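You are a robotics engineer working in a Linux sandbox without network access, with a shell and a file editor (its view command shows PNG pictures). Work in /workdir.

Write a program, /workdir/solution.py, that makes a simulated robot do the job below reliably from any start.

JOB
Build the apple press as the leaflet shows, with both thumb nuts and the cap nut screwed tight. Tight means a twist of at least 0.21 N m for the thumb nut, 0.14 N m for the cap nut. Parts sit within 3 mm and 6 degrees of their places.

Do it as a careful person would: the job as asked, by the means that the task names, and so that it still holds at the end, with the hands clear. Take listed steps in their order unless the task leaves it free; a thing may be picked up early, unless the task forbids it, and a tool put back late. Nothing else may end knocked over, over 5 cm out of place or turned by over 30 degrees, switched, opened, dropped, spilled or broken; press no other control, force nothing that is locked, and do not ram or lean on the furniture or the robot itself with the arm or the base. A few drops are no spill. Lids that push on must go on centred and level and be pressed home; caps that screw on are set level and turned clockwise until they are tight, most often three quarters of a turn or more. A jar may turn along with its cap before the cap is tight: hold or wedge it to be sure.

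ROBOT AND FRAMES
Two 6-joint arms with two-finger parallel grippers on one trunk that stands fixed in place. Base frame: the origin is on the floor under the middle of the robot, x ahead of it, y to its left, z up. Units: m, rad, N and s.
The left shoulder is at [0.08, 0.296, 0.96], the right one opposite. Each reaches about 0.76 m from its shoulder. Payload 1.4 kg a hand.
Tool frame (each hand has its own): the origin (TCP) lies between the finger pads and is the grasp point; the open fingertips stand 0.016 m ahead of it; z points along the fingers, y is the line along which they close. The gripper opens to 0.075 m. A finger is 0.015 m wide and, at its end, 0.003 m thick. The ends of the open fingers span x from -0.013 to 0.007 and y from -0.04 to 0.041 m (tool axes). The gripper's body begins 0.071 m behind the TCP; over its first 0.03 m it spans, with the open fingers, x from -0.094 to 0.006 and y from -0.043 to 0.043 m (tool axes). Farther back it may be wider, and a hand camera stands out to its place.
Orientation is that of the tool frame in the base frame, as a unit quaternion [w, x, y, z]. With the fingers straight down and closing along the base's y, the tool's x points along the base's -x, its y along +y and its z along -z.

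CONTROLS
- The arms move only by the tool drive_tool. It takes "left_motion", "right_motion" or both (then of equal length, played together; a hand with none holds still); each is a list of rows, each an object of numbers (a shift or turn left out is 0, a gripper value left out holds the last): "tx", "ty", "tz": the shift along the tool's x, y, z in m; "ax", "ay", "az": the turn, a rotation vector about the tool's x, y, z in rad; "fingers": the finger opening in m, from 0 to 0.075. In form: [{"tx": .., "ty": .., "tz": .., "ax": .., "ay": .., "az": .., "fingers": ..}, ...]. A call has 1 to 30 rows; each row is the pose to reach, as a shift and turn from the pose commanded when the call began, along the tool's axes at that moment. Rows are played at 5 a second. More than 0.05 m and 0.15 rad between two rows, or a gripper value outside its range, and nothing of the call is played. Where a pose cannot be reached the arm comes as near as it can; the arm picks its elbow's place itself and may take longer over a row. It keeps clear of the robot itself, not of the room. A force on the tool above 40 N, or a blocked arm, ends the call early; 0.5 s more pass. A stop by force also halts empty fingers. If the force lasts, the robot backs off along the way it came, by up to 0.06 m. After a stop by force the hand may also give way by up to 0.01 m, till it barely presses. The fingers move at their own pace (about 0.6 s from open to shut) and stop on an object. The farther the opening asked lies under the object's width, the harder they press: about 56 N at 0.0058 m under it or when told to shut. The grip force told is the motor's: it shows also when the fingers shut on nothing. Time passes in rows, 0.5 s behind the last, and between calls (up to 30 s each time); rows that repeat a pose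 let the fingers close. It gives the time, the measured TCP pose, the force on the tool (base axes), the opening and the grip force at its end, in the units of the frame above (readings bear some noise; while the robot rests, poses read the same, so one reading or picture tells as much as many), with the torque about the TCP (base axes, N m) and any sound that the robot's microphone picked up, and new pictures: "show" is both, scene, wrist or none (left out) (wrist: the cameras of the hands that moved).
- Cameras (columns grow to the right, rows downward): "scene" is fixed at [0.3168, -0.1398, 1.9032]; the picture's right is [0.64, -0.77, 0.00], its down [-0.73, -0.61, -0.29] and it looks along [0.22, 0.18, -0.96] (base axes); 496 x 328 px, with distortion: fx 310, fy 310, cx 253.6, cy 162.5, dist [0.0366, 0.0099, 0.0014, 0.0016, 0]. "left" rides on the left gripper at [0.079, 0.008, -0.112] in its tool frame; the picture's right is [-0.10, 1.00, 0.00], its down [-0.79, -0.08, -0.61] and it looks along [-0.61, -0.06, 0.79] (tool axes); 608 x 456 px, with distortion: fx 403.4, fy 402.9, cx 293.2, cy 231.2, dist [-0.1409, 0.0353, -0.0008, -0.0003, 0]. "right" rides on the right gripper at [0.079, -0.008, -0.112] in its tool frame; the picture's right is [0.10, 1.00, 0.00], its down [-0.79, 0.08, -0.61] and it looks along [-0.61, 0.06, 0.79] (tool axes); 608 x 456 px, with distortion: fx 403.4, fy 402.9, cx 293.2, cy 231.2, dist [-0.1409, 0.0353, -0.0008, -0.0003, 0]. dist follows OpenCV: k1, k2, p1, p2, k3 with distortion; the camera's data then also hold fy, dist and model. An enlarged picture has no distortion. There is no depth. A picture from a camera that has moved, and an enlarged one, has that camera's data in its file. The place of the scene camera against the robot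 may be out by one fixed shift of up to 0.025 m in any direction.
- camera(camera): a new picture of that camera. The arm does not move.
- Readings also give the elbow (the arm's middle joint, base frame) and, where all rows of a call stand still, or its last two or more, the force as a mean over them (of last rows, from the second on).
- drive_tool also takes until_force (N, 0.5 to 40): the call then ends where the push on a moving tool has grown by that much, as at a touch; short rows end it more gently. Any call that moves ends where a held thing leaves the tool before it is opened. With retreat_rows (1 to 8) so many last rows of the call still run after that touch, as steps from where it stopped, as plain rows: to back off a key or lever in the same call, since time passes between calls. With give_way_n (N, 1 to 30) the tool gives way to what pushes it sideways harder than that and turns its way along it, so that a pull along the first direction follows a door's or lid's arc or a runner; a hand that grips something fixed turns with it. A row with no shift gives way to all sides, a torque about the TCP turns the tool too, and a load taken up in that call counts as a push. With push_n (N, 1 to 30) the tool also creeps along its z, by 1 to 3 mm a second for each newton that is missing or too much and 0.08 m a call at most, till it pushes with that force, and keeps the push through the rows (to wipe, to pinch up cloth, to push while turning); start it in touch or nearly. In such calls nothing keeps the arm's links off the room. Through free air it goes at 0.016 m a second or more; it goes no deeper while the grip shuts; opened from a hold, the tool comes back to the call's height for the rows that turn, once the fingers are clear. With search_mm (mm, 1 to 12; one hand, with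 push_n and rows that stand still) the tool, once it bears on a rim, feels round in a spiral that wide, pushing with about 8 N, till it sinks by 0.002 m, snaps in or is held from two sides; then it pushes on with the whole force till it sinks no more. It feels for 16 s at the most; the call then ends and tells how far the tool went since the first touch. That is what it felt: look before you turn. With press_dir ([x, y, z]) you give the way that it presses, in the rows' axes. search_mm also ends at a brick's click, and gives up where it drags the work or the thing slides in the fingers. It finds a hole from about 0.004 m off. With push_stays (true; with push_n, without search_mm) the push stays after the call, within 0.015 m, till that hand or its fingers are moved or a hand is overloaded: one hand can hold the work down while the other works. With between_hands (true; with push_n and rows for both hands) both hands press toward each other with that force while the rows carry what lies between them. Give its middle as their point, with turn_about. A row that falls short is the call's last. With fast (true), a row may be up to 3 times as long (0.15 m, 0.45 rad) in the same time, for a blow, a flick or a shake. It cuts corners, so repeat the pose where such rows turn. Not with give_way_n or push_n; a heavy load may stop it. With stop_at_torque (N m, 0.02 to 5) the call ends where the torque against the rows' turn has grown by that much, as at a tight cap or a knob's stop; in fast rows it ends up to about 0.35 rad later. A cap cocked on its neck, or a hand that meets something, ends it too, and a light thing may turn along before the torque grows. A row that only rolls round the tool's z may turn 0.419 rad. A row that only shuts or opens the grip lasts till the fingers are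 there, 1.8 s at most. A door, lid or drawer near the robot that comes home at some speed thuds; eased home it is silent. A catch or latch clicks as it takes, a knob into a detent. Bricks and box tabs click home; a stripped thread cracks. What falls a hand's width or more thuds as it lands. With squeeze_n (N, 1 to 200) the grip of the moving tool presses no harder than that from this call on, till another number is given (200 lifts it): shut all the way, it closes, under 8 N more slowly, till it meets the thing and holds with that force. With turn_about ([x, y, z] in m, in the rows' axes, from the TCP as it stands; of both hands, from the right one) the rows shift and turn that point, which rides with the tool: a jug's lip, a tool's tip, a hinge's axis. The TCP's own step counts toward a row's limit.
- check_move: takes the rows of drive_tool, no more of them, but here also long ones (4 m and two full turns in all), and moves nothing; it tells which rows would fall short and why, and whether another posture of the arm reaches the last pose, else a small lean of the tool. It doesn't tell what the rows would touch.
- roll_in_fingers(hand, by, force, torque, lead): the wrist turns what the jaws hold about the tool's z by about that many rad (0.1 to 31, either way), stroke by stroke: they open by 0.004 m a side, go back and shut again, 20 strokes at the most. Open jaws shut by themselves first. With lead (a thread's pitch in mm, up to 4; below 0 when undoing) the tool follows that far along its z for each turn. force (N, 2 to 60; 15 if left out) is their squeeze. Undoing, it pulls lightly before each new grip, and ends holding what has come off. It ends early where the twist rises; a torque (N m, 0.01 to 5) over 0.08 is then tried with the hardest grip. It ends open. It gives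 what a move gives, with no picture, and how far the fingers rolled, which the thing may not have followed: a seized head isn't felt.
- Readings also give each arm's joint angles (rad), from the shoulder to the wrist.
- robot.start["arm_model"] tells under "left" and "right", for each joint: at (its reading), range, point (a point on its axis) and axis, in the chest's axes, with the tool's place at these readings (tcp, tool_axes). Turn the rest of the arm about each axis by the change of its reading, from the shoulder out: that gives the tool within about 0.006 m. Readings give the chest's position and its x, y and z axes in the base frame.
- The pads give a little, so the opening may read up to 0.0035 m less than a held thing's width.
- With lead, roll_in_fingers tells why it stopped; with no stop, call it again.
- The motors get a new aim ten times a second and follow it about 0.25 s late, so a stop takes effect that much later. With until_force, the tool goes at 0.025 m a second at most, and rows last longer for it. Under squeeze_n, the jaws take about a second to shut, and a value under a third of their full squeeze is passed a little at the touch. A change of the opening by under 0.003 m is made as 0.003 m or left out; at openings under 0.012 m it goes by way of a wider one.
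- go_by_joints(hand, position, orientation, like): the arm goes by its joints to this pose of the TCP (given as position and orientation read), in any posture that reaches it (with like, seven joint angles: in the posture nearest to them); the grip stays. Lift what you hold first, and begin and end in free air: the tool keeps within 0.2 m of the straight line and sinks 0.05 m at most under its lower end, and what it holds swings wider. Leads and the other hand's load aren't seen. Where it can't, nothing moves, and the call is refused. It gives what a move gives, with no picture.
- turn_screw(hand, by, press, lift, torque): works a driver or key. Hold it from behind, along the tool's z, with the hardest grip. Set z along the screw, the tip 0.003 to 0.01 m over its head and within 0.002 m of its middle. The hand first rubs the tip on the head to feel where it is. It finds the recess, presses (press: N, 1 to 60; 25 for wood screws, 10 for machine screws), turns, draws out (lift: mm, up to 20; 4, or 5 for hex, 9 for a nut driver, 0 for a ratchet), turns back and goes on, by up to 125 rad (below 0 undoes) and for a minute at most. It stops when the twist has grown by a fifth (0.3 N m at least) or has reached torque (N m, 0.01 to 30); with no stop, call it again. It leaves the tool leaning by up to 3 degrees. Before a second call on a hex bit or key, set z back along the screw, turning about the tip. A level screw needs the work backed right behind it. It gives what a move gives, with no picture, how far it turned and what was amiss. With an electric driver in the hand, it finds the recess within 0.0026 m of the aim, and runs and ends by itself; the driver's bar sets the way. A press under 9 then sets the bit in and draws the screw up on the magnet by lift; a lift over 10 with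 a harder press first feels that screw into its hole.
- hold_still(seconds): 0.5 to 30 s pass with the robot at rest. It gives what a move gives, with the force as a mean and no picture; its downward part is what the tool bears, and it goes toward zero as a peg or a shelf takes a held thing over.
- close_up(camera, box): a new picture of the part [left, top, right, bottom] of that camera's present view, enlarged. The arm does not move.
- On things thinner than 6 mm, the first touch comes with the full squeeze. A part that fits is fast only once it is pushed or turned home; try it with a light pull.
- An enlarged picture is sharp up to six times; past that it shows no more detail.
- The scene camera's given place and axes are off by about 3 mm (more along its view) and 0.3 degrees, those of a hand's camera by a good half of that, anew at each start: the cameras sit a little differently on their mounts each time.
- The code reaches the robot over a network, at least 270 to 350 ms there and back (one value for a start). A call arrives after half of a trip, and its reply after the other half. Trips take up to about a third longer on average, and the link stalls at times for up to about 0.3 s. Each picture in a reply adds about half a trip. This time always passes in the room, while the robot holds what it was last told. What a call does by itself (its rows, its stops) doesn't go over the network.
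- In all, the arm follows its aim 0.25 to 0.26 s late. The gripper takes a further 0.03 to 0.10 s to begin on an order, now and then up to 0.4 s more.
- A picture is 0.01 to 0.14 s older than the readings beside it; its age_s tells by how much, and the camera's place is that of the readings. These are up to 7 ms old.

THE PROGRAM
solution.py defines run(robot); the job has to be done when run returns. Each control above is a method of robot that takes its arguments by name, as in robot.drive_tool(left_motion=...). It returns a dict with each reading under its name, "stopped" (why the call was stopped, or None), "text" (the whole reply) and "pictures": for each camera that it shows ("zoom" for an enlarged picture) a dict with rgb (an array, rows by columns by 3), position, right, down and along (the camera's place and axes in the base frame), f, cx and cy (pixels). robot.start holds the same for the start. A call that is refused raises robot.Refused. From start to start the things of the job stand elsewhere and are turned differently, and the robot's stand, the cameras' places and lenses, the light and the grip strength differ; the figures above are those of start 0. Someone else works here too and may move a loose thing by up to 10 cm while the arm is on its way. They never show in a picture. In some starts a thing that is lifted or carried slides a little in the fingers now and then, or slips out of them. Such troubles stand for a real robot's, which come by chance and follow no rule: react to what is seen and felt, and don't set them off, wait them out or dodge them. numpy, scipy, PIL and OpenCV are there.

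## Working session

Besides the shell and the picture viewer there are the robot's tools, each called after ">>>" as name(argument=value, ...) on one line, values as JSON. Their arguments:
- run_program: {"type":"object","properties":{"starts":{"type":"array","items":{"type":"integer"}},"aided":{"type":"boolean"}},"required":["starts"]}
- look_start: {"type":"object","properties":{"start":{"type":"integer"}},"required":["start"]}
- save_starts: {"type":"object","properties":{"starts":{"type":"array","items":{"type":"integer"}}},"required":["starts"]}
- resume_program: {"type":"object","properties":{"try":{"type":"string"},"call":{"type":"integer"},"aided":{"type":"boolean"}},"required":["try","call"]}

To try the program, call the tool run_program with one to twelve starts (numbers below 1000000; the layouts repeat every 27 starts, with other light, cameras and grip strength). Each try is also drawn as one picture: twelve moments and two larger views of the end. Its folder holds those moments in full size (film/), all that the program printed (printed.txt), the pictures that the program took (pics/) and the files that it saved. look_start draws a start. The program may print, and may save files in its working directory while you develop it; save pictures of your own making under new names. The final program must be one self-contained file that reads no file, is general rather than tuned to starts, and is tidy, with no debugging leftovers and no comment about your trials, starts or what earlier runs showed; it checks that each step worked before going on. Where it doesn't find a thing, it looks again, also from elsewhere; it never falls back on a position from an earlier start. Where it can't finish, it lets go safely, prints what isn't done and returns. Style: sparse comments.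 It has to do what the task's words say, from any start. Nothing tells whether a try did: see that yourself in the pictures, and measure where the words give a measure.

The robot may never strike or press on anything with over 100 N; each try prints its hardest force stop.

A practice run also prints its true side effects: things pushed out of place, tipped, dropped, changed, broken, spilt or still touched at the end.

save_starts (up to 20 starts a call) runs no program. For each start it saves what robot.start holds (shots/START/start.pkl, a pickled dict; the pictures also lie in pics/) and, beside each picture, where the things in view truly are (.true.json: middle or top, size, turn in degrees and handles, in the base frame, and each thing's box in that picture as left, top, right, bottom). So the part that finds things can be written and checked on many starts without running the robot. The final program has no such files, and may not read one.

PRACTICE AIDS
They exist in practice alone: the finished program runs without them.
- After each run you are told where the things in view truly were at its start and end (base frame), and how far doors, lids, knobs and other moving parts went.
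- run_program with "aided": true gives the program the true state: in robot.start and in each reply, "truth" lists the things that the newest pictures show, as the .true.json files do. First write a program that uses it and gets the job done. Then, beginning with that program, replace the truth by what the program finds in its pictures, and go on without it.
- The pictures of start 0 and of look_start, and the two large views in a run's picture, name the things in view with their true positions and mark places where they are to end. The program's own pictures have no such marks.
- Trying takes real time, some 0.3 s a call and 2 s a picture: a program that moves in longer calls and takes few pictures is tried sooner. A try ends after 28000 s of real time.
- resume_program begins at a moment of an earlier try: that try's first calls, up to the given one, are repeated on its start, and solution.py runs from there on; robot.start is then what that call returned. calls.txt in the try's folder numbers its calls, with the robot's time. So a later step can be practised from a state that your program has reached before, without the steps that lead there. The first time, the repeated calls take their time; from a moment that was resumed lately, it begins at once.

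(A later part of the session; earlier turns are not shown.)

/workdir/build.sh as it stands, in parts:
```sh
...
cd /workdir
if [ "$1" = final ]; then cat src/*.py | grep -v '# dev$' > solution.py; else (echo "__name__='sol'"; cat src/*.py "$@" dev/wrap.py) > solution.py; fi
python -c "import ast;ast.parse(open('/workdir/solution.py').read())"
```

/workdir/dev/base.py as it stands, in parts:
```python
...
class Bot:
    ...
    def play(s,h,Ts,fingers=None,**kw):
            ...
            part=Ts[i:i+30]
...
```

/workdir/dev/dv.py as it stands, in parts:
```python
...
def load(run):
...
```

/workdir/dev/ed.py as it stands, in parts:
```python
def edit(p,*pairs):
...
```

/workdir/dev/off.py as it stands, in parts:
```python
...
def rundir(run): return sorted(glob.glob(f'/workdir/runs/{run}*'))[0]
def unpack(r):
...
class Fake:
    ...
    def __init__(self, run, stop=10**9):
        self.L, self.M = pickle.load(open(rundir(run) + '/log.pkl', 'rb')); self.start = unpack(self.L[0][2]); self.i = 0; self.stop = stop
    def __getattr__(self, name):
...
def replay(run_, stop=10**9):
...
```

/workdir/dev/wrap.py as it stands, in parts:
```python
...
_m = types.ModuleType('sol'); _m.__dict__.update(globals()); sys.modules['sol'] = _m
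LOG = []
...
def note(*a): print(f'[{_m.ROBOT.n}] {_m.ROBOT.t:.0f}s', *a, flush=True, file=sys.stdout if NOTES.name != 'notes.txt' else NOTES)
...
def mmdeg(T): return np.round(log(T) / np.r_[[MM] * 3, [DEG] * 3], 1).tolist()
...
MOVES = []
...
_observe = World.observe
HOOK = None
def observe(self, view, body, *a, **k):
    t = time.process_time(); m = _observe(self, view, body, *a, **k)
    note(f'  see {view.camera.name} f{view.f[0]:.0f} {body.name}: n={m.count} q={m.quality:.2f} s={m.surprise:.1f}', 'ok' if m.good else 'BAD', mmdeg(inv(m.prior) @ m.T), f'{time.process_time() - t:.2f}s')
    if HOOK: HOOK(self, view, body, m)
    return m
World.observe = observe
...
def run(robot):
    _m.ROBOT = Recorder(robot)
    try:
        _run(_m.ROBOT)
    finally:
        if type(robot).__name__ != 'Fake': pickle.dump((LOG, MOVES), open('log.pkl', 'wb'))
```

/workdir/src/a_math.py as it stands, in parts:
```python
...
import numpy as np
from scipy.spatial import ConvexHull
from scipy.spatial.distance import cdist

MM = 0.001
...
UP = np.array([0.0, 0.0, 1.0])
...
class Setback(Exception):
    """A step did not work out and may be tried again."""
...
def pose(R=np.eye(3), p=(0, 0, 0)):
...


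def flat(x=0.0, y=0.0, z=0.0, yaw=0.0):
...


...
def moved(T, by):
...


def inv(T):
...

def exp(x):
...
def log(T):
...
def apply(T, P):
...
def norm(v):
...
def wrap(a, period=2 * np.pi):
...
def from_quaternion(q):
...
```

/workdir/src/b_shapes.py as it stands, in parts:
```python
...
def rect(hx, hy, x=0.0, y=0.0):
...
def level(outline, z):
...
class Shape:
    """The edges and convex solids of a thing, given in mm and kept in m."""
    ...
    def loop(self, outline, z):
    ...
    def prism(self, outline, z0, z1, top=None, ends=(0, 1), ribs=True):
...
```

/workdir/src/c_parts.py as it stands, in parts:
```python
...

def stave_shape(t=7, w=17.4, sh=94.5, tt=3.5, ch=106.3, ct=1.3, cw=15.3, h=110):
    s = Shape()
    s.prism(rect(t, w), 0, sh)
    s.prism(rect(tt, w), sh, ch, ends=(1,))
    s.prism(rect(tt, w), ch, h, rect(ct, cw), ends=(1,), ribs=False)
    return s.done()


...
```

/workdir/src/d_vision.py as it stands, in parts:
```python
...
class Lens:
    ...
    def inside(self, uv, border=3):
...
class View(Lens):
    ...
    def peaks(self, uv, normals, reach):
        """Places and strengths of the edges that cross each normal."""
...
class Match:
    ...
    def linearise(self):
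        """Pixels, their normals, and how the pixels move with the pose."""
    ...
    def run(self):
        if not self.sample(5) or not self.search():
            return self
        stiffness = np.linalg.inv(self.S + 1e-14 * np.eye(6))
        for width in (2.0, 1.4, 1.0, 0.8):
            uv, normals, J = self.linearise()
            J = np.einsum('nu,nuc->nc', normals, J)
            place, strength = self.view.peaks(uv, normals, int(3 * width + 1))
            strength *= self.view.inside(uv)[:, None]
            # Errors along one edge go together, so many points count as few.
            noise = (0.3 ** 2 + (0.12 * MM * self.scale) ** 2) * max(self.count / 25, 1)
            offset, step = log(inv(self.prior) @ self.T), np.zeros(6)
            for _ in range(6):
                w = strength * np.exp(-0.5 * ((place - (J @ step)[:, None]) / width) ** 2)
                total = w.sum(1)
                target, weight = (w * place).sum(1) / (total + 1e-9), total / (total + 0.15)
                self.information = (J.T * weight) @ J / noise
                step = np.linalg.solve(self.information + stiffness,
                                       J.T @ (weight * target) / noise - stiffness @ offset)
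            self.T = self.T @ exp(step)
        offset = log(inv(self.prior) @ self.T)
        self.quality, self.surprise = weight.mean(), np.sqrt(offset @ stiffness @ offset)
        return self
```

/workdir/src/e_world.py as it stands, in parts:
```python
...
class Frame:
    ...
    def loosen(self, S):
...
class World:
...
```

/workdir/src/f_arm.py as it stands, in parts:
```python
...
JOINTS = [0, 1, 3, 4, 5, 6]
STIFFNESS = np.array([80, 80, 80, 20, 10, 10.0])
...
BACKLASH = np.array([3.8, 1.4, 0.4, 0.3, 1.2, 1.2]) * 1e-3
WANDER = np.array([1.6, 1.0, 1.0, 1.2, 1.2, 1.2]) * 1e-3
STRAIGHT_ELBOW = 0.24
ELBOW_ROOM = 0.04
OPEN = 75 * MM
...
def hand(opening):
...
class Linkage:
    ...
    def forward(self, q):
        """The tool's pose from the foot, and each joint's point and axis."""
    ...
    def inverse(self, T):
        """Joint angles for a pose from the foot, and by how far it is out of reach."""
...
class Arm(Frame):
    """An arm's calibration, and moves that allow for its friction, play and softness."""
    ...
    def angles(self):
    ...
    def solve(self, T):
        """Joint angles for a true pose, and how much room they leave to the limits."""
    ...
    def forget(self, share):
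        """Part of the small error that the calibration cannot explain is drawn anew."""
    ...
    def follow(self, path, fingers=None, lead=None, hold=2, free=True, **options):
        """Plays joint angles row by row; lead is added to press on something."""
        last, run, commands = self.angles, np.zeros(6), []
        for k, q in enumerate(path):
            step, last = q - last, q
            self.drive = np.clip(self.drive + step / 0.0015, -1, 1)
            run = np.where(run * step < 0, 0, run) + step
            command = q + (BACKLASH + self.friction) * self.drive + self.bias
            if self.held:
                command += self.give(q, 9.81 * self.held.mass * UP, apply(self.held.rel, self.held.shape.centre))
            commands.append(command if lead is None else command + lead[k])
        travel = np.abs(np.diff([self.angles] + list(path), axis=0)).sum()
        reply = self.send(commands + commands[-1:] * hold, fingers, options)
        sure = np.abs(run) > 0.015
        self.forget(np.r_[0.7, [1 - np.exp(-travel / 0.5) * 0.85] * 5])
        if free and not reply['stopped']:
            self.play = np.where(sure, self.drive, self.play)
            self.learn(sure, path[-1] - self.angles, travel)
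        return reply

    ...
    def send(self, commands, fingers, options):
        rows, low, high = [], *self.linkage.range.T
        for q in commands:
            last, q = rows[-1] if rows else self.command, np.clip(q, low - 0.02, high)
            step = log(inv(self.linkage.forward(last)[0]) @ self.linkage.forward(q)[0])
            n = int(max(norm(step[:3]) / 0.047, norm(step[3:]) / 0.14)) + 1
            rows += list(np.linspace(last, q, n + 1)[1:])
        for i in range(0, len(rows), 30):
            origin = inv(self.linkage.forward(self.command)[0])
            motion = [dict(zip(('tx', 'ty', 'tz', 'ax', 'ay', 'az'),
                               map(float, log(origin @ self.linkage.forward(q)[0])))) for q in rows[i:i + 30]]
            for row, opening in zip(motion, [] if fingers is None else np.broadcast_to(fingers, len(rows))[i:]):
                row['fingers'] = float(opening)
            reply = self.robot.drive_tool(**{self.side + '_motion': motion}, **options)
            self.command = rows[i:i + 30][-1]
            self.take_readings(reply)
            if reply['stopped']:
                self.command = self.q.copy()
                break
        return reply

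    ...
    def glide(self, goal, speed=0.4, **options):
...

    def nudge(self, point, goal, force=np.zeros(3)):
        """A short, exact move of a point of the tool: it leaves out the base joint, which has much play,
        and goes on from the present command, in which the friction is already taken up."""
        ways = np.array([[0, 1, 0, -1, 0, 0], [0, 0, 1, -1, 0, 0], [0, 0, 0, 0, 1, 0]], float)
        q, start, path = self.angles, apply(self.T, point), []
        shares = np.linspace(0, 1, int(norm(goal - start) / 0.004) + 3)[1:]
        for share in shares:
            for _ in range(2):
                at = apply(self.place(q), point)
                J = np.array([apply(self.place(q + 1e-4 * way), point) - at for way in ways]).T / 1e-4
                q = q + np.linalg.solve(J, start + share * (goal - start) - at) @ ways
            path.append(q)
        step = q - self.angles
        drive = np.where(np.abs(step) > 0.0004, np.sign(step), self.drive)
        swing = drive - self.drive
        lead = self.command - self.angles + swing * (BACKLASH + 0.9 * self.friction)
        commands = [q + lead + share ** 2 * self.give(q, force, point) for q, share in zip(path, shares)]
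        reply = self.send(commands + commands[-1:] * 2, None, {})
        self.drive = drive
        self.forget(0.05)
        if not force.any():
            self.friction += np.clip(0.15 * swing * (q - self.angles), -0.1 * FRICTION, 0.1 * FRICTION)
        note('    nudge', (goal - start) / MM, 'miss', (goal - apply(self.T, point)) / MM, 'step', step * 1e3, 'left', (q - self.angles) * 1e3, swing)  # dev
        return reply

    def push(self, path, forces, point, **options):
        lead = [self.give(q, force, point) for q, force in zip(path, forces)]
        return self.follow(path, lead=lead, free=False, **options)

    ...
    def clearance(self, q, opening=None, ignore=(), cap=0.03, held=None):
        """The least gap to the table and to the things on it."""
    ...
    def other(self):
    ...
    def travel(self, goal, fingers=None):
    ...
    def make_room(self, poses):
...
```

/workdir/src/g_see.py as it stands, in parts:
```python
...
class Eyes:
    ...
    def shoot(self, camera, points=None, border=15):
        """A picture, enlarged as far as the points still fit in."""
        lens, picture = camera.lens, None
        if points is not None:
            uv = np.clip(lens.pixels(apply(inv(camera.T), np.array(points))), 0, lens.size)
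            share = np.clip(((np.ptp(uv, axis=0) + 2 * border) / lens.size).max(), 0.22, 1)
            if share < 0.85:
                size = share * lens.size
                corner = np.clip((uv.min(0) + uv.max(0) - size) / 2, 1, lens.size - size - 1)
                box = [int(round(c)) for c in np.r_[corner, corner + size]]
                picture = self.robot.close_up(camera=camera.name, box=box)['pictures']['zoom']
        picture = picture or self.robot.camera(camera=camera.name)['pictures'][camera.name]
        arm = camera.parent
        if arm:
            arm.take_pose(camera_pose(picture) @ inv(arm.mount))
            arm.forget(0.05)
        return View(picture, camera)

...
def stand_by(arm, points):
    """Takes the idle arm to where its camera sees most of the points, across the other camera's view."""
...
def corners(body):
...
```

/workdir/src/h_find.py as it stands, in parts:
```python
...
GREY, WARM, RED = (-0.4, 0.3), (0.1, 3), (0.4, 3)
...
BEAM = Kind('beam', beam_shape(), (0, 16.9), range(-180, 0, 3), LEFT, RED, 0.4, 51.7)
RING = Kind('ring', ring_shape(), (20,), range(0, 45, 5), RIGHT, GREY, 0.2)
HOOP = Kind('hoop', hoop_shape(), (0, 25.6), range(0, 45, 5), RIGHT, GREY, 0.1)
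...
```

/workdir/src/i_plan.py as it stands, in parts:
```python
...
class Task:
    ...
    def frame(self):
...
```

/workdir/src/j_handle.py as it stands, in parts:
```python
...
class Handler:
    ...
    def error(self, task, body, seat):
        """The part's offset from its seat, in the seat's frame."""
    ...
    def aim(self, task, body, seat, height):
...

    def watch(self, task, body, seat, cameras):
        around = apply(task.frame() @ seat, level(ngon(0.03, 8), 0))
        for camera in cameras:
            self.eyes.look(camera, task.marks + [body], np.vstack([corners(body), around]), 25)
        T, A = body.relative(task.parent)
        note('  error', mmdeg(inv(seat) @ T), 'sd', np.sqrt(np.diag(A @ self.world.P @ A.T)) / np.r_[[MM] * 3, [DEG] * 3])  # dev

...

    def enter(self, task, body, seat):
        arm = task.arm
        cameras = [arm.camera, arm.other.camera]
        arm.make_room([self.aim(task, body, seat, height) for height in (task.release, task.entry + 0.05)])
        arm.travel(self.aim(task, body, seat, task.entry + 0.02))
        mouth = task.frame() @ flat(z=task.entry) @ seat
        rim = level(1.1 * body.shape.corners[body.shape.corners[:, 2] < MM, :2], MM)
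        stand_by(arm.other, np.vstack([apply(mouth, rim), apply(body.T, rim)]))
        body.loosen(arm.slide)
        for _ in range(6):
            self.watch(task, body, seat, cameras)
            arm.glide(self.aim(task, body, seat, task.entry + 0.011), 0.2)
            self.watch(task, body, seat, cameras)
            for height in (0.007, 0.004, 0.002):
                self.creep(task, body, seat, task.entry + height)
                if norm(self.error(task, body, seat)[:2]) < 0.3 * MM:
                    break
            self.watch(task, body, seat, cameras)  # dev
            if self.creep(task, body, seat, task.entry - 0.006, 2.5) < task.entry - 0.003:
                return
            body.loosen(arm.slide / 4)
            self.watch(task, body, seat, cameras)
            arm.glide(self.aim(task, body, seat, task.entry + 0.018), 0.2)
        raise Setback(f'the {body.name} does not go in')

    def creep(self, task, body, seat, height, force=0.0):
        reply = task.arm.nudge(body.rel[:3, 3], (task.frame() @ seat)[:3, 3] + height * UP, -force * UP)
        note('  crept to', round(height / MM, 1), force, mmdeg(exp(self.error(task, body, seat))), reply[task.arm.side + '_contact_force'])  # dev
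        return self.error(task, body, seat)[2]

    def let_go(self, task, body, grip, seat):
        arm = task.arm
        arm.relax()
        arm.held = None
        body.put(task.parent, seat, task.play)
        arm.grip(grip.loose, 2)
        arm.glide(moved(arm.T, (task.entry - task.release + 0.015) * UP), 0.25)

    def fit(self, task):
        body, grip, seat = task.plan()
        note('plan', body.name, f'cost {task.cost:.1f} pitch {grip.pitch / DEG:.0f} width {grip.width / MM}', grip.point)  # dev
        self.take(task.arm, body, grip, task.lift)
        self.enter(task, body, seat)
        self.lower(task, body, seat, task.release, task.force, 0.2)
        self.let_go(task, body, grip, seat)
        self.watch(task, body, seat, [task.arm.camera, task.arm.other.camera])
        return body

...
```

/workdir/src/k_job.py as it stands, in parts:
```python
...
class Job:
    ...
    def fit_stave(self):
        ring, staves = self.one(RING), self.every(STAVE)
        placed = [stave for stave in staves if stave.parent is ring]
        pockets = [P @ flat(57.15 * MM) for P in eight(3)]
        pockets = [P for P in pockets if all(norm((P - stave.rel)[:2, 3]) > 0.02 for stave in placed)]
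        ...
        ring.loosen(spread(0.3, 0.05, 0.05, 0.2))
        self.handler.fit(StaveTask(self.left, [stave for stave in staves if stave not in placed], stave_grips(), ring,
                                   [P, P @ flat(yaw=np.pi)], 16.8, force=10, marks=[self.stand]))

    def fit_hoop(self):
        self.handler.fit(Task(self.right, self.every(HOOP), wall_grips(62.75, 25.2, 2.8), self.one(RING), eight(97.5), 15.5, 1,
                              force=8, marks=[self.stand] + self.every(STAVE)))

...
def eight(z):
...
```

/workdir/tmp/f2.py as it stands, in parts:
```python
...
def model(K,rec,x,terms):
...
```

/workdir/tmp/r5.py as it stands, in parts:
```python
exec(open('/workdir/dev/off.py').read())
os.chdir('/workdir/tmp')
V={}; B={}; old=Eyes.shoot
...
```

```bash
cd /workdir && cat > tmp/r6.py <<'E'
import sys
RUN=sys.argv[1]
exec(open('/workdir/dev/off.py').read())
os.chdir('/workdir/tmp')
OUT=[]
def HOOK(w,v,b,m):
    a=v.camera.parent
    if a and m.good and (b.name=='stand' or not b.parent): OUT.append(f'{_m.ROBOT.n} {a.side} {b.name} s={m.surprise:.1f} q={np.round(a.q,3)} play={np.round(a.play,1)} wander={np.round(a.wander*1e3,1)} off={np.round(a.offsets*1e3,1)} {a.held and a.held.name}')
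with contextlib.redirect_stdout(io.StringIO()): replay(RUN)
print('\n'.join(OUT))
for m in pickle.load(open(rundir(RUN)+'/log.pkl','rb'))[1]: print(m['n'],m['side'],np.round((m['path'][-1]-m['q0'])*1e3),'miss',np.round((m['path'][-1]-m['ang'])*1e3,1),np.round(m['dp']*1e3,1),m['drive'],m['held'])
E
python tmp/r6.py 019 | sed 's/  */ /g'
```

```text
46 right ring s=4.2 q=[-0.276 1.195 0.722 0.648 1.463 -0.15 ] play=[-0.9 1. -1. 1. -1. -0.5] wander=[-1.9 2.1 0.7 0.1 0.3 0.4] off=[ -9.1 11.9 -22.3 33.8 3.9 -20.7] None
48 right ring s=4.5 q=[-0.27 1.196 0.777 0.606 1.461 -0.143] play=[ 0.6 1. -1. 1. -0.5 1. ] wander=[-2.1 3.5 1.7 0.9 0.6 0.3] off=[ -8.9 12.9 -24.4 35.4 3.9 -20.8] None
55 right stand s=5.1 q=[-0.694 0.87 1.156 0.535 1.581 0.035] play=[-1. 1. -1. 1. 0.7 1. ] wander=[-0.6 0.6 1.5 1.4 -0.5 0.4] off=[ -9.6 12.9 -9.5 21.6 6.1 -23.9] ring
56 left stand s=4.1 q=[ 0.021 0.267 1.556 1.011 0.982 -1.149] play=[ 0.4 1. -1. 1. -1. -1. ] wander=[ 2.1 0.8 -0.1 -1.5 0.7 -0.4] off=[ 4. 13.5 -18. 105. 24.3 -10.9] None
58 right stand s=4.8 q=[-0.676 0.896 1.141 0.515 1.572 0.039] play=[ 1. 1. -1. 1. -1. 1.] wander=[ 4.2 0.9 1.5 0.9 -1.3 0.3] off=[ -9.2 13.6 -6.6 18.4 7.3 -19.7] ring
59 left stand s=1.9 q=[ 0.021 0.268 1.555 1.011 0.982 -1.149] play=[ 0.5 1. -1. 0.1 -1. -1. ] wander=[ 1.3 0.9 -0. -1.4 0.7 -0.1] off=[ 3.4 13.4 -16.9 104.3 24.1 -13. ] None
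63 right stand s=1.4 q=[-0.676 0.91 1.145 0.504 1.611 0.041] play=[ 1. 1. -1. 1. -1. 0.6] wander=[ 4.2 0.5 1.1 0.7 -0.9 0.2] off=[ -9.3 12.9 -6.2 17.9 7.3 -19.2] ring
64 left stand s=2.8 q=[ 0.023 0.269 1.552 1.011 0.982 -1.149] play=[ 0.8 1. -1. 1. -1. -0.9] wander=[ 2. 1. 0.1 -1.4 0.6 -0.2] off=[ 3.2 13. -16.1 103.8 24.1 -13.2] None
70 right stand s=2.4 q=[-0.689 0.9 1.131 0.51 1.589 0.038] play=[-0.4 0.4 -1. 1. 0.7 -0.5] wander=[-1.4 1.2 1.3 0.6 0.1 -0.3] off=[ -9.8 13.1 -6.4 18. 7.3 -19.7] None
71 left stand s=3.6 q=[ 0.023 0.271 1.546 1.012 0.981 -1.15 ] play=[ 1. 1. -1. 1. -1. -1.] wander=[ 2.8 1. 0.3 -1.1 0.5 -0.3] off=[ 3.4 12.9 -17. 104.7 24.1 -13.2] None
81 left stand s=2.6 q=[ 0.534 0.864 0.926 0.601 1.339 -0.239] play=[ 0.9 1. -1. -1. -1. -1. ] wander=[-0.4 0.3 1.1 2. 0.1 0.2] off=[ 3.6 11.4 -19.4 108.2 23.5 -12.5] stave
82 right stand s=3.4 q=[-0.521 0.105 2.212 0.035 1.549 0.005] play=[-1. 1. -1. 1. -1. -1.] wander=[ 2.8 -0.7 0.6 0.3 -0.7 -0. ] off=[ -9.6 9. 3.4 11.1 5.7 -20.8] None
84 left stand s=1.8 q=[ 0.521 0.905 0.871 0.63 1.312 -0.255] play=[-1. 1. -1. 1. -1. -1.] wander=[-1.6 -0.1 1.1 2.2 0.5 0.1] off=[ 3.5 11.5 -19.8 108.5 23.4 -12.2] stave
85 right stand s=2.1 q=[-0.521 0.105 2.213 0.035 1.548 0.005] play=[-1. 1. 1. 0.1 -1. -1. ] wander=[ 3.2 -1.1 0.9 0.2 -0.9 -0.4] off=[ -8.7 6.5 9.8 6.2 5.4 -21.8] None
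89 left stand s=1.2 q=[ 0.52 0.91 0.879 0.622 1.315 -0.258] play=[-1. 1. -1. 1. -0.8 -1. ] wander=[-0.7 0.3 1. 2.2 0.6 -0.1] off=[ 3.1 11. -16.7 106.4 23.6 -12.6] stave
90 right stand s=1.9 q=[-0.522 0.105 2.213 0.035 1.548 0.005] play=[-1. 1. 1. 0.8 -1. -1. ] wander=[ 2.7 -1. 1.2 0.2 -0.7 -0.6] off=[ -8.6 5.6 11.6 5.2 5.1 -21. ] None
97 right stand s=1.2 q=[-0.523 0.106 2.216 0.035 1.548 0.004] play=[-1. 1. 1. -0.5 -0.8 -1. ] wander=[ 2.3 -1. 1.1 0. -0.6 -0.7] off=[ -8.5 5.4 12.1 4.9 5.2 -21.3] None
45 right [ -522. 1394. -1175. -596. -100. -163.] miss [ 0.4 2.1 1.7 0.7 -3.3 3.5] [0.7 1.2 1.8] [-1. 1. -1. -1. -1. -1.] None
47 right [ 2. -12. 58. -45. -3. 3.] miss [ 2. -12. 1.4 -2.2 -0.3 -2.5] [-2.4 0.5 -6.7] [ 0.323 -1. 1. -1. -1. 0.861] None
49 right [ 2. 21. 45. -82. -0. -2.] miss [-0.9 -3.9 5.4 -5.7 1.2 -2.5] [-0.3 -1. -1. ] [ 1. 1. 1. -1. -1. -0.791] None
51 right [ 0. -38. -44. 83. 0. 0.] miss [ -1.2 -19.6 16.2 -11.2 0.1 -0. ] [-1.3 -1.2 -7. ] [ 1. -1. -1. 1. -0.946 -0.703] ring
52 left [-1028. -742. 65. 959. -312. -619.] miss [-1.8 11.2 -2.1 -1.3 1.9 -0.1] [-1. -1. 1.6] [-1. -1. 1. 1. -1. -1.] None
53 right [-416. -331. 398. -92. 119. 181.] miss [ 6. 5.1 -2.7 -5.4 -1. 3.9] [-3.5 1.9 1.3] [-1. 1. 1. -1. 0.384 0.016] ring
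54 left [ 313. 491. -359. -180. -559. -1128.] miss [ 2.5 -9.5 -0.7 0.4 -4.6 -4. ] [ 0.2 1.6 -3.8] [ 1. 1. -1. -1. -1. -1.] None
57 right [ 6. 31. -19. -20. -3. 2.] miss [ -4. 7.1 -12.3 5.9 3.9 -1.6] [ 0.9 -3.2 0.3] [ 1. 1. -1. -1. -1. 1.] ring
66 right [-12. -13. 15. -16. -41. -4.] miss [-3.5 -4.3 -2.8 2.3 -4.7 -2.5] [ 0.1 -1.6 -3. ] [-1. -1. 1. -1. -1. -1.] ring
67 right [0. 0. 0. 0. 0. 0.] miss [ 0. -0.2 2.2 -1.9 0. 0. ] [0.1 0.1 0.4] [0. 0. 0. 0. 0. 0.] ring
69 right [ 0. -29. -43. 71. 0. 0.] miss [ 0.4 -0.5 -4.4 13.9 -1.4 0.7] [ 1.1 1.6 -0.5] [ 0.263 -1. -1. 1. 0.141 0.223] None
72 left [ 83. 348. -124. -81. 1254. 2612.] miss [2.1 0.8 0.1 8.7 7.1 5.2] [ 1.7 -0.4 -0.1] [ 1. 1. -1. -1. 1. 1.] None
74 left [ 0. 51. 65. -96. 3. 7.] miss [-0.8 4.5 -5.9 9.1 -0.3 -1.3] [ 0.8 -0.4 0.5] [ 1. 1. 1. -1. 1. 1.] None
76 left [ -0. -34. -68. 101. -0. -0.] miss [-0.1 -5.9 -2.7 -1.9 -0.4 -5.4] [-1.4 0.1 -3.1] [ 0.906 -1. -1. 1. 0.994 0.879] stave
77 right [ 945. -1086. 762. 734. -23. -22.] miss [ -4.4 -16.3 0.4 13.7 0.2 -3.3] [ 3.7 -2.1 -3.2] [ 1. 1. -1. -1. -0.408 1. ] None
79 left [ 428. 216. -487. -333. -901. -1718.] miss [ -0.7 -1.8 5.2 -17.9 -12. -9.9] [-1.8 2.5 -1.4] [ 1. 1. -1. -1. 1. 1.] stave
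80 right [ -781. 268. 320. -1201. -13. -14.] miss [-2.4 -4.6 -0.7 -4.8 0.1 -0.5] [-0.8 -1.7 -2.7] [-1. 1. 1. -1. -1. -1.] None
83 left [ -5. 45. -59. 32. -29. -16.] miss [ 0.3 5.7 -4.6 3. -1.7 -0.8] [0.2 0.4 1.9] [-1. 1. -1. 1. -1. -1.] stave
92 left [ 6. 9. 16. -20. 28. 23.] miss [ -2. -14.5 0.8 11.2 -0.6 -5.4] [ 0.6 -1.8 -6.8] [ 1. 1. 1. -1. 1. 1.] stave
93 left [0. 0. 0. 0. 0. 0.] miss [ 0. 6.8 -0.6 1.6 0.9 0. ] [ 0.5 -0.5 3.9] [0. 0. 0. 0. 0. 0.] stave
95 left [ -0. -1. -125. 126. -0. -0.] miss [-0.4 17.6 -0.8 6.7 -0.2 -0.3] [ 1.5 -1.2 10.5] [-0.242 0.394 -1. 1. -0.143 -0.2 ] None
```

```bash
cd /workdir && cat > tmp/r7.py <<'E'
exec(open('/workdir/dev/off.py').read())
L,M=pickle.load(open(rundir('020_start0')+'/log.pkl','rb'))
w=World(); st=unpack(L[0][2]); A=Arm(w,type('R',(),{'start':st}),'left'); lk=A.linkage
C=None; rows=[]
for i,(n,kw,r,_) in enumerate(L):
    T=pose(from_quaternion(r['left_orientation']),r['left_position'])
    if C is None: C=T; continue
    row=kw['left_motion'][-1]; d=np.array([row[k] for k in ('tx','ty','tz','ax','ay','az')]); C=C@exp(d)
    qc=lk.inverse(moved(C,-lk.foot))[0]; q=lk.inverse(moved(T,-lk.foot))[0]
    Tq,pts,ax=lk.forward(q); F=np.array(r.get('left_mean force',r['left_contact_force'])); M_=np.array(r['left_wrist_torque'])
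    tau=-(np.cross(ax,Tq[:3,3]-pts)@F+ax@M_)
    raw=np.array(r['left_joint angles'])[JOINTS]
    if i<24 or i>66: print(i,'lead',np.round((qc-q)*1e3,1),'tau/K',np.round(tau/STIFFNESS*1e3,1),'raw-q',np.round((raw-q)*1e3,1))
E
python tmp/r7.py | sed 's/  */ /g'
```

```text
1 lead [ 7.8 13.7 13.6 -15.6 5.2 -8.9] tau/K [ 3.4 15.3 14. 12.1 -7.3 1.9] raw-q [-0.2 -0.2 2. -0.9 -0.7 -0.4]
2 lead [ 8. -22.1 16.2 -18.6 12. 10.3] tau/K [ 2.9 8.2 29.4 79.6 -8.7 8.7] raw-q [ 0.1 1. -1.4 1.1 0.2 -0.2]
3 lead [ 7.3 -20.1 13.7 -16.4 11. 10.2] tau/K [ 1.4 7.7 30.6 85.4 -4.3 8.5] raw-q [-0.6 -1. -1. 0.3 -0.9 0.6]
4 lead [ 8.8 -22. 15.1 -18. 12. 9.9] tau/K [ 1.5 5.4 23.6 66.8 -1.7 5.2] raw-q [ 0.9 -0.9 -1.5 0.7 -1.8 -1.6]
5 lead [ 9.1 -22.7 16.5 -19.1 11.6 9. ] tau/K [ 3.9 6.3 25.1 69.3 -8.6 5.4] raw-q [ 0.1 -0.6 -0.1 -0.4 -0.2 -0.5]
6 lead [ 6.8 -19.2 12.9 -14.2 6. 8.2] tau/K [ 2.7 7.9 28.5 76.3 -8. 9.7] raw-q [-0.2 0.9 -1.8 3.5 -0.8 -0.3]
7 lead [ 8.6 -20.9 14.5 -16.2 7.9 10.1] tau/K [ 2.4 8.5 30.1 79.9 -3.9 8. ] raw-q [-0.4 1.2 -2.1 1.5 -0.9 -0.5]
8 lead [ 5.2 -22. 15.1 -15.2 6.4 4.4] tau/K [ 3.1 7.4 28.1 75. -10. 8.7] raw-q [-0.7 0.1 -2.5 2.5 -1.4 -1.2]
9 lead [ 6.6 -23.6 16.7 -17.2 8.1 5.9] tau/K [ 2.6 8.3 32.1 87.9 -7.8 7.8] raw-q [-1.3 0.5 -3. 2.5 -1.8 -1.6]
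10 lead [ 7.4 -25.2 19.9 -21. 9.3 6.9] tau/K [ 3.4 8.7 31.3 84.1 -4.8 7.4] raw-q [-0.6 -0.1 -1.8 0.7 -2.6 -0.6]
11 lead [ 10. -21.5 16.6 -18.4 12.5 5.3] tau/K [ 4.6 9.1 31.1 83.4 -9. 4.1] raw-q [ 0. -0.4 -1.1 2.3 0.7 -0.2]
12 lead [ 10.4 -22.8 15.8 -18.6 13.5 6. ] tau/K [ 2.2 9.3 31.5 83.7 -6.4 6.2] raw-q [ 0.4 0.3 -2.8 2.1 -0.3 -0.5]
13 lead [ 5.6 -18.3 9.8 -13.4 5.2 5.9] tau/K [ 2.6 9.8 32.5 86.5 -2.3 5.9] raw-q [ 0.7 -0.2 -1.8 2.3 -0.6 -0.7]
14 lead [ 7.1 -19.5 11.7 -15.4 8.6 6.9] tau/K [ 3.7 8. 30.6 84. -9.1 1.3] raw-q [ 1.1 0.5 -2. 2.3 2.8 2.3]
15 lead [ 7.1 -21.4 13.6 -17.7 9.4 7.3] tau/K [ 4.5 6.3 26.9 74.5 -12.1 9.5] raw-q [ 1.2 0.7 -2.1 2. 1.6 1.8]
16 lead [ 8.3 -23.9 17.9 -23.3 9.3 4.1] tau/K [ 4.5 8.9 31.3 83.1 -13. 7.3] raw-q [-0.6 0.2 1.3 -0.6 -1.5 -0.4]
17 lead [ 6.6 -17. 7.7 -12.4 9.6 6.2] tau/K [ 3.4 6.9 29.1 79.3 -10.8 5.9] raw-q [ 1.6 1.1 -2. 1.3 2.7 1.6]
18 lead [ 9.6 -21.6 12.7 -18.1 11.9 5.9] tau/K [ 3.8 6.8 27.9 77.2 -6.7 1.4] raw-q [-0.3 0.4 -2. 0.6 0.1 -1.6]
19 lead [ 4.1 -18.6 11.5 -16.9 5. 6.4] tau/K [ 2.1 8. 30.2 80.6 -5.2 2.3] raw-q [-0.8 -0.5 -0.1 -0.2 2.2 1.9]
20 lead [ 6. -21.2 15.8 -18.2 8.6 3.7] tau/K [ 4.1 8.6 30.9 80.2 -10.3 8.1] raw-q [ 0. -0.1 0.1 0.5 -1.2 -1.8]
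21 lead [ 8.7 -19. 14.2 -16.9 15.1 3.6] tau/K [ 2.9 9.3 31. 79.3 -6.7 5.7] raw-q [-0.3 0.1 0.5 0.8 0.2 0.1]
22 lead [ 5.5 -24.1 17.7 -21.1 9.3 5.2] tau/K [ 3.2 6.5 26.7 71.7 -8.3 2.9] raw-q [ 0.6 -0. 1. -0.4 -1.5 -1.3]
23 lead [ -5.6 14.7 -22.3 17.8 -6. -9.1] tau/K [ -3.2 -14. -35.5 -87.9 13.1 -8.6] raw-q [ 0.4 -0.2 0.1 -0.5 1.1 0.3]
67 lead [-11.8 18.6 -28.8 18.8 -12.6 -14.5] tau/K [ -3.6 -14.7 -37.4 -95.7 12.3 -10.3] raw-q [ 0.3 0.7 -2.4 1.5 -1.4 1. ]
68 lead [ 3.8 -21.5 9.2 -14.3 10.5 2.6] tau/K [ 4.6 7.9 30.4 86. -12. 7.9] raw-q [-0.1 -0.4 0.6 0.5 0.6 1. ]
69 lead [ 2.7 -17.2 7.6 -11.7 13.1 3.4] tau/K [ 3.1 7.8 31.4 89.3 -6.4 6.1] raw-q [-0.2 -0.2 -1. 1. 1.3 -0.2]
70 lead [ 1.5 -17.1 2.9 -7.4 3.4 1. ] tau/K [ 5. 7.6 30.4 85.2 -16.5 9.6] raw-q [-1.4 0. -0.8 0.3 -1.5 -0.6]
71 lead [ 3.9 -15.8 2.9 -6.3 10.1 8.3] tau/K [ 5.4 6.8 30.9 89.8 -14.2 9.4] raw-q [-0.1 1.3 -1.7 0.4 1.2 1.8]
72 lead [ 0.2 -16.4 5.3 -9. 2.5 0.7] tau/K [ 4.5 9. 31.6 87. -13.5 12. ] raw-q [-0.7 -2.4 1.6 -1.2 -0.4 0.2]
73 lead [ 4.1 -12.9 1.8 -8.4 7.8 0.6] tau/K [ 4.3 7.1 29.6 84.9 -14. 7.5] raw-q [ 0.2 2.2 -2.9 2.3 -1. -0.9]
74 lead [ 5.8 -19.3 8.6 -11. 13.5 8.3] tau/K [ 3.2 9.8 32.8 89.2 -11.1 7.2] raw-q [-0.2 -0.2 -0.1 -0.3 0.7 0.8]
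75 lead [ 1.3 -16.3 3.8 -8. 3.4 2.5] tau/K [ 2.1 8.9 31.6 88.9 -5.1 7.4] raw-q [-0.6 -0.2 -0.9 0.7 -1.4 0. ]
76 lead [ 3.9 -20.8 9.6 -12. 9.2 8.4] tau/K [ 4.1 8.9 32. 90.2 -13.1 11.2] raw-q [-1. -1.7 0.9 -0.3 -0.7 -1.2]
77 lead [ 5.1 -20.9 10.4 -14.8 11.3 5.3] tau/K [ 2.4 10.4 33.3 91.1 -6.5 6.9] raw-q [ 0.1 -0.9 -1.3 0.9 -0.6 -1.2]
```

```bash
cd /workdir && python - <<'E'
exec(open('/workdir/dev/ed.py').read())
s=open('/workdir/src/f_arm.py').read()
a=s.index("    def nudge("); b=s.index("    def push(")
s=s[:a]+'''    def steer(self, point, goal, force=np.zeros(3)):
        """A short, exact move of a point of the tool, for which the two hand joints rest."""
        ways = np.array([[1, 0, 0, 0, 0, 0], [0, 1, 0, -1, 0, 0], [0, 0, 1, -1, 0, 0]], float)
        q, start, path = self.angles, apply(self.T, point), []
        shares = np.linspace(0, 1, int(norm(goal - start) / 0.004) + 3)[1:]
        for share in shares:
            for _ in range(2):
                at = apply(self.place(q), point)
                J = np.array([apply(self.place(q + 1e-4 * way), point) - at for way in ways]).T / 1e-4
                q = q + np.linalg.solve(J, start + share * (goal - start) - at) @ ways
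            path.append(q)
        if (q - self.angles)[0] * self.drive[0] < 0 and abs(q - self.angles)[0] < 0.0012:
            path = [np.r_[self.angles[0], q[1:]] for q in path]
        self.drive[4:] = 0
        return self.push(path, np.outer(shares ** 2, force), point) if force.any() else self.follow(path)

'''+s[b:]
open('/workdir/src/f_arm.py','w').write(s)
edit('src/f_arm.py',
("WANDER = np.array([1.6, 1.0, 1.0, 1.2, 1.2, 1.2]) * 1e-3","WANDER = np.array([2.4, 1.6, 2.0, 2.0, 1.6, 1.6]) * 1e-3"),
("""        last, run, commands = self.angles, np.zeros(6), []
""","""        last, run, commands = self.angles, 0.012 * np.trunc(self.drive), []
"""),
("""        self.forget(np.r_[0.7, [1 - np.exp(-travel / 0.5) * 0.85] * 5])
""","""        self.forget(np.r_[0.1 if travel < 0.2 and sure[0] else 0.6, [1 - np.exp(-travel / 0.5) * 0.95] * 5])
"""),
("""            if reply['stopped']:
                self.command = self.q.copy()
                break
""","""            if reply['stopped'] or 'out of reach' in reply['text']:
                self.command = self.q + self.bias + (0 if reply['stopped'] else self.friction * self.drive)
                reply['stopped'] = reply['stopped'] or 'fell short'
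                break
"""),
("            arm.forget(0.05)\n","            arm.forget(0.02)\n") if False else ("ELBOW_ROOM = 0.04","ELBOW_ROOM = 0.05"))
edit('src/g_see.py',("arm.forget(0.05)","arm.forget(0.02)"))
s=open('/workdir/src/d_vision.py').read()
a=s.index("        stiffness = np.linalg.inv(self.S + 1e-14"); b=s.index("        offset = log(inv(self.prior) @ self.T)\n        self.quality")
s=s[:a]+'''        # Three more unknowns take up how much the thing is wider, deeper or taller than its model.
        stiffness = np.linalg.inv(self.S + 1e-14 * np.eye(6))
        priors = block_diag(stiffness, np.eye(3) / (0.2 * MM) ** 2)
        for width in (2.0, 1.4, 1.0, 0.8):
            uv, normals, J = self.linearise()
            J = np.einsum('nu,nuc->nc', normals, J)
            J = np.c_[J, J[:, :3] * np.tanh((self.P - self.shape.centre) / (3 * MM))]
            place, strength = self.view.peaks(uv, normals, int(3 * width + 1))
            strength *= self.view.inside(uv)[:, None]
            # Errors along one edge go together, so many points count as few.
            noise = (0.3 ** 2 + (0.12 * MM * self.scale) ** 2) * max(self.count / 25, 1)
            offset, step = np.r_[log(inv(self.prior) @ self.T), 0, 0, 0], np.zeros(9)
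            for _ in range(6):
                w = strength * np.exp(-0.5 * ((place - (J @ step)[:, None]) / width) ** 2)
                total = w.sum(1)
                target, weight = (w * place).sum(1) / (total + 1e-9), total / (total + 0.15)
                H = (J.T * weight) @ J / noise
                step = np.linalg.solve(H + priors, J.T @ (weight * target) / noise - priors @ offset)
            self.T = self.T @ exp(step[:6])
        self.information = H[:6, :6] - H[:6, 6:] @ np.linalg.solve((H + priors)[6:, 6:], H[6:, :6])
'''+s[b:]
open('/workdir/src/d_vision.py','w').write(s)
edit('src/a_math.py',("from scipy.spatial import ConvexHull\n","from scipy.linalg import block_diag\nfrom scipy.spatial import ConvexHull\n"))
edit('src/c_parts.py',("""def stave_shape(t=7, w=17.4, sh=94.5, tt=3.5, ch=106.3, ct=1.3, cw=15.3, h=110):
    s = Shape()
    s.prism(rect(t, w), 0, sh)
""","""def stave_shape(t=6.9, w=17.45, sh=94.5, tt=3.5, ch=106.3, ct=1.3, cw=15.3, h=110, z0=0.0, c=1.0):
    s = Shape()
    s.prism(rect(t, w), z0 + c, sh, ends=(1,))
    s.loop(rect(t - c, w - c), z0)
"""))
s=open('/workdir/src/j_handle.py').read()
a=s.index("    def enter("); b=s.index("    def let_go(")
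s=s[:a]+'''    def enter(self, task, body, seat):
        """Brings the part into the mouth of its seat; all joints keep their direction on the way."""
        arm = task.arm
        arm.make_room([self.aim(task, body, seat, height) for height in (task.release, task.entry + 0.05)])
        hover = self.aim(task, body, seat, task.entry + 0.02)
        q = arm.solve(hover)[0]
        aside = np.cross(UP, hover[:3, 3] - arm.linkage.foot)
        aside *= np.sign(q[0] - arm.angles[0]) / norm(aside)
        height = self.hover_height(task, body, seat)
        arm.travel(moved(self.aim(task, body, seat, height), 0.007 * aside))
        mouth = task.frame() @ flat(z=task.entry) @ seat
        rim = level(1.1 * body.shape.corners[body.shape.corners[:, 2] < 1.5 * MM, :2], MM)
        stand_by(arm.other, np.vstack([apply(mouth, rim), apply(mouth, rim + 0.012 * UP), apply(body.T, rim)]))
        body.loosen(4 * arm.slide)
        self.watch(task, body, seat)
        for _ in range(8):
            arm.glide(moved(self.aim(task, body, seat, task.entry + 0.011), 0.0025 * aside), 0.3)
            body.loosen(arm.slide)
            self.watch(task, body, seat)
            self.creep(task, body, seat, task.entry + 0.003)
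            self.watch(task, body, seat)  # dev
            if self.creep(task, body, seat, task.entry - 0.005, 1.5) < task.entry - 0.003:
                return
            self.watch(task, body, seat)  # dev
            arm.glide(moved(self.aim(task, body, seat, task.entry + 0.022), 0.005 * aside), 0.3)
        raise Setback(f'the {body.name} does not go in')

    def hover_height(self, task, body, seat):
        """The lowest height from which on up the part has room to be a little off."""
        heights = task.entry + np.arange(0.02, 0.125, 0.01)
        gaps = np.array([task.arm.clearance(task.arm.solve(self.aim(task, body, seat, height))[0]) for height in heights])
        tight = np.flatnonzero(gaps < 0.011)
        return heights[min(tight[-1] + 1, len(heights) - 1)] if len(tight) else heights[0]

    def creep(self, task, body, seat, height, force=0.0):
        reply = task.arm.steer(body.rel[:3, 3], (task.frame() @ seat)[:3, 3] + height * UP, -force * UP)
        note('  crept to', round(height / MM, 1), force, mmdeg(exp(self.error(task, body, seat))), reply[task.arm.side + '_contact_force'])  # dev
        return self.error(task, body, seat)[2]

'''+s[b:]
open('/workdir/src/j_handle.py','w').write(s)
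edit('src/j_handle.py',
("    def watch(self, task, body, seat, cameras):\n","    def watch(self, task, body, seat):\n"),
("        for camera in cameras:\n","        for camera in (task.arm.camera, task.arm.other.camera):\n"),
("self.watch(task, body, seat, [task.arm.camera, task.arm.other.camera])","self.watch(task, body, seat)"))
edit('src/k_job.py',("for P in eight(3)]","for P in eight(0)]"),("16.8, force=10","19.8, force=6"),("eight(97.5)","eight(94.5)"))
edit('src/h_find.py',("RIGHT, GREY, 0.2)","RIGHT, GREY, 0.28)"))
edit('dev/wrap.py',
("    if HOOK: HOOK(self, view, body, m)\n","""    a = view.camera.parent
    SEEN.append(dict(n=_m.ROBOT.n, cam=view.camera.name, body=body.name, id=body.states.start, good=m.good, q=m.quality, s=m.surprise, count=m.count, T=m.T, prior=m.prior, S=m.S, info=m.information,
                     camT=view.camera.T.copy(), all=[(b.kind, b.T.copy(), b is body) for b in self.bodies], hands=[(x.hand.shape, x.T.copy()) for x in self.arms],
                     joints=a and a.q.copy(), play=a and a.play.copy(), drive=a and a.drive.copy(), held=a and a.held and a.held.name))
    if HOOK: HOOK(self, view, body, m)
"""),
("HOOK = None\n","HOOK = None; SEEN = []\n"),
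("pickle.dump((LOG, MOVES), open('log.pkl', 'wb'))","pickle.dump((LOG, MOVES), open('log.pkl', 'wb')); pickle.dump(SEEN, open('seen.pkl', 'wb'))"),
("    note(f'  see {view.camera.name}","    if m.count >= 12: note(f'  see {view.camera.name}"))
E
./go.sh stave8
```

```text
(no output)
```

>>> run_program(starts=[0,3], aided=true)

```text
start 0: the program crashed; ended at 104 s after 51 calls; force stops 0; side effects: none; picture: runs/021_start0/film.png
truly, at the start (base frame, m): press stand middle [0.566, 0.017, 0.846], turned -90.0 degrees; socket ring middle [0.656, -0.206, 0.75], turned -86.0 degrees; oak stave middle [0.45, 0.342, 0.805], turned -102.0 degrees; oak stave middle [0.518, 0.328, 0.805], turned -102.0 degrees; oak stave middle [0.44, 0.293, 0.805], turned -102.0 degrees; oak stave middle [0.508, 0.279, 0.805], turned -102.0 degrees; oak stave middle [0.498, 0.23, 0.805], turned -102.0 degrees; oak stave middle [0.43, 0.244, 0.805], turned -102.0 degrees; oak stave middle [0.42, 0.195, 0.805], turned -102.0 degrees; oak stave middle [0.488, 0.181, 0.805], turned -102.0 degrees; basket hoop middle [0.729, -0.4, 0.753], turned -85.0 degrees; pressing plate middle [0.449, -0.183, 0.774], turned -94.0 degrees; press beam middle [0.665, 0.283, 0.808], turned -116.0 degrees; hand wheel middle [0.438, -0.387, 0.747], turned -75.0 degrees; thumb nut middle [0.431, -0.091, 0.748], turned -86.0 degrees; thumb nut middle [0.533, -0.271, 0.748], turned -58.0 degrees
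truly, at the end (base frame, m): press stand middle [0.525, 0.019, 0.846], turned -95.0 degrees; socket ring middle [0.656, -0.206, 0.75], turned -86.0 degrees; oak stave middle [0.45, 0.342, 0.805], turned -102.0 degrees; oak stave middle [0.518, 0.328, 0.805], turned -102.0 degrees; oak stave middle [0.44, 0.293, 0.805], turned -102.0 degrees; oak stave middle [0.508, 0.279, 0.805], turned -102.0 degrees; oak stave middle [0.498, 0.23, 0.805], turned -102.0 degrees; oak stave middle [0.43, 0.244, 0.805], turned -102.0 degrees; oak stave middle [0.42, 0.195, 0.805], turned -102.0 degrees; oak stave middle [0.488, 0.181, 0.805], turned -102.0 degrees; basket hoop middle [0.729, -0.4, 0.753], turned -85.0 degrees; pressing plate middle [0.449, -0.183, 0.774], turned -94.0 degrees; press beam middle [0.665, 0.283, 0.808], turned -116.0 degrees; hand wheel middle [0.438, -0.387, 0.747], turned -75.0 degrees; thumb nut middle [0.431, -0.091, 0.748], turned -86.0 degrees; thumb nut middle [0.533, -0.271, 0.748], turned -58.0 degrees
[0] 0s STEP look
[34] 62s STEP stand
[45] 89s STEP ring
Traceback (most recent call last):
  File "solution.py", line 1853, in run
    _run(_m.ROBOT)
    ~~~~^^^^^^^^^^
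  File "solution.py", line 1785, in run
    job.attempt(step)
    ~~~~~~~~~~~^^^^^^
  File "solution.py", line 1732, in attempt
    return step()
  File "solution.py", line 1739, in fit_ring
    self.handler.fit(Task(self.right, self.every(RING), wall_grips(57.15, 19, 20.8), self.stand, eight(39.8), 21.4, 13))
    ~~~~~~~~~~~~~~~~^^^^^^^^^^^^^^^^^^^^^^^^^^^^^^^^^^^^^^^^^^^^^^^^^^^^^^^^^^^^^^^^^^^^^^^^^^^^^^^^^^^^^^^^^^^^^^^^^^^^
  File "solution.py", line 1616, in fit
    self.take(task.arm, body, grip, task.lift)
    ~~~~~~~~~^^^^^^^^^^^^^^^^^^^^^^^^^^^^^^^^^
  File "solution.py", line 1530, in take
    self.reach(arm, body, grip)
    ~~~~~~~~~~^^^^^^^^^^^^^^^^^
  File "solution.py", line 1522, in reach
    raise Setback(f'the fingers met something at the {body.name}')
sol.Setback: the fingers met something at the ring

start 3: the program crashed; ended at 103 s after 50 calls; force stops 0; side effects: none; picture: runs/021_start3/film.png
truly, at the start (base frame, m): press stand middle [0.612, 0.012, 0.846], turned -94.0 degrees; socket ring middle [0.707, -0.209, 0.75], turned -93.0 degrees; oak stave middle [0.428, 0.347, 0.805], turned -91.0 degrees; oak stave middle [0.498, 0.346, 0.805], turned -91.0 degrees; oak stave middle [0.427, 0.297, 0.805], turned -91.0 degrees; oak stave middle [0.497, 0.296, 0.805], turned -91.0 degrees; oak stave middle [0.496, 0.246, 0.805], turned -91.0 degrees; oak stave middle [0.426, 0.247, 0.805], turned -91.0 degrees; oak stave middle [0.425, 0.197, 0.805], turned -91.0 degrees; oak stave middle [0.495, 0.196, 0.805], turned -91.0 degrees; basket hoop middle [0.715, -0.399, 0.753], turned -78.0 degrees; pressing plate middle [0.42, -0.14, 0.774], turned -97.0 degrees; press beam middle [0.612, 0.325, 0.808], turned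 -92.0 degrees; hand wheel middle [0.438, -0.34, 0.747], turned -70.0 degrees; thumb nut middle [0.568, -0.198, 0.748], turned -73.0 degrees; thumb nut middle [0.553, -0.286, 0.748], turned -76.0 degrees
truly, at the end (base frame, m): press stand middle [0.527, 0.005, 0.846], turned -91.0 degrees; socket ring middle [0.707, -0.209, 0.75], turned -93.0 degrees; oak stave middle [0.428, 0.347, 0.805], turned -91.0 degrees; oak stave middle [0.498, 0.346, 0.805], turned -91.0 degrees; oak stave middle [0.427, 0.297, 0.805], turned -91.0 degrees; oak stave middle [0.497, 0.296, 0.805], turned -91.0 degrees; oak stave middle [0.496, 0.246, 0.805], turned -91.0 degrees; oak stave middle [0.426, 0.247, 0.805], turned -91.0 degrees; oak stave middle [0.425, 0.197, 0.805], turned -91.0 degrees; oak stave middle [0.495, 0.196, 0.805], turned -91.0 degrees; basket hoop middle [0.715, -0.399, 0.753], turned -78.0 degrees; pressing plate middle [0.42, -0.14, 0.774], turned -97.0 degrees; press beam middle [0.612, 0.325, 0.808], turned -92.0 degrees; hand wheel middle [0.438, -0.34, 0.747], turned -70.0 degrees; thumb nut middle [0.568, -0.198, 0.748], turned -73.0 degrees; thumb nut middle [0.553, -0.286, 0.748], turned -76.0 degrees
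[0] 0s STEP look
[33] 60s STEP stand
[44] 89s STEP ring
Traceback (most recent call last):
  File "solution.py", line 1853, in run
    _run(_m.ROBOT)
    ~~~~^^^^^^^^^^
  File "solution.py", line 1785, in run
    job.attempt(step)
    ~~~~~~~~~~~^^^^^^
  File "solution.py", line 1732, in attempt
    return step()
  File "solution.py", line 1739, in fit_ring
    self.handler.fit(Task(self.right, self.every(RING), wall_grips(57.15, 19, 20.8), self.stand, eight(39.8), 21.4, 13))
    ~~~~~~~~~~~~~~~~^^^^^^^^^^^^^^^^^^^^^^^^^^^^^^^^^^^^^^^^^^^^^^^^^^^^^^^^^^^^^^^^^^^^^^^^^^^^^^^^^^^^^^^^^^^^^^^^^^^^
  File "solution.py", line 1616, in fit
    self.take(task.arm, body, grip, task.lift)
    ~~~~~~~~~^^^^^^^^^^^^^^^^^^^^^^^^^^^^^^^^^
  File "solution.py", line 1530, in take
    self.reach(arm, body, grip)
    ~~~~~~~~~~^^^^^^^^^^^^^^^^^
  File "solution.py", line 1522, in reach
    raise Setback(f'the fingers met something at the {body.name}')
sol.Setback: the fingers met something at the ring
```

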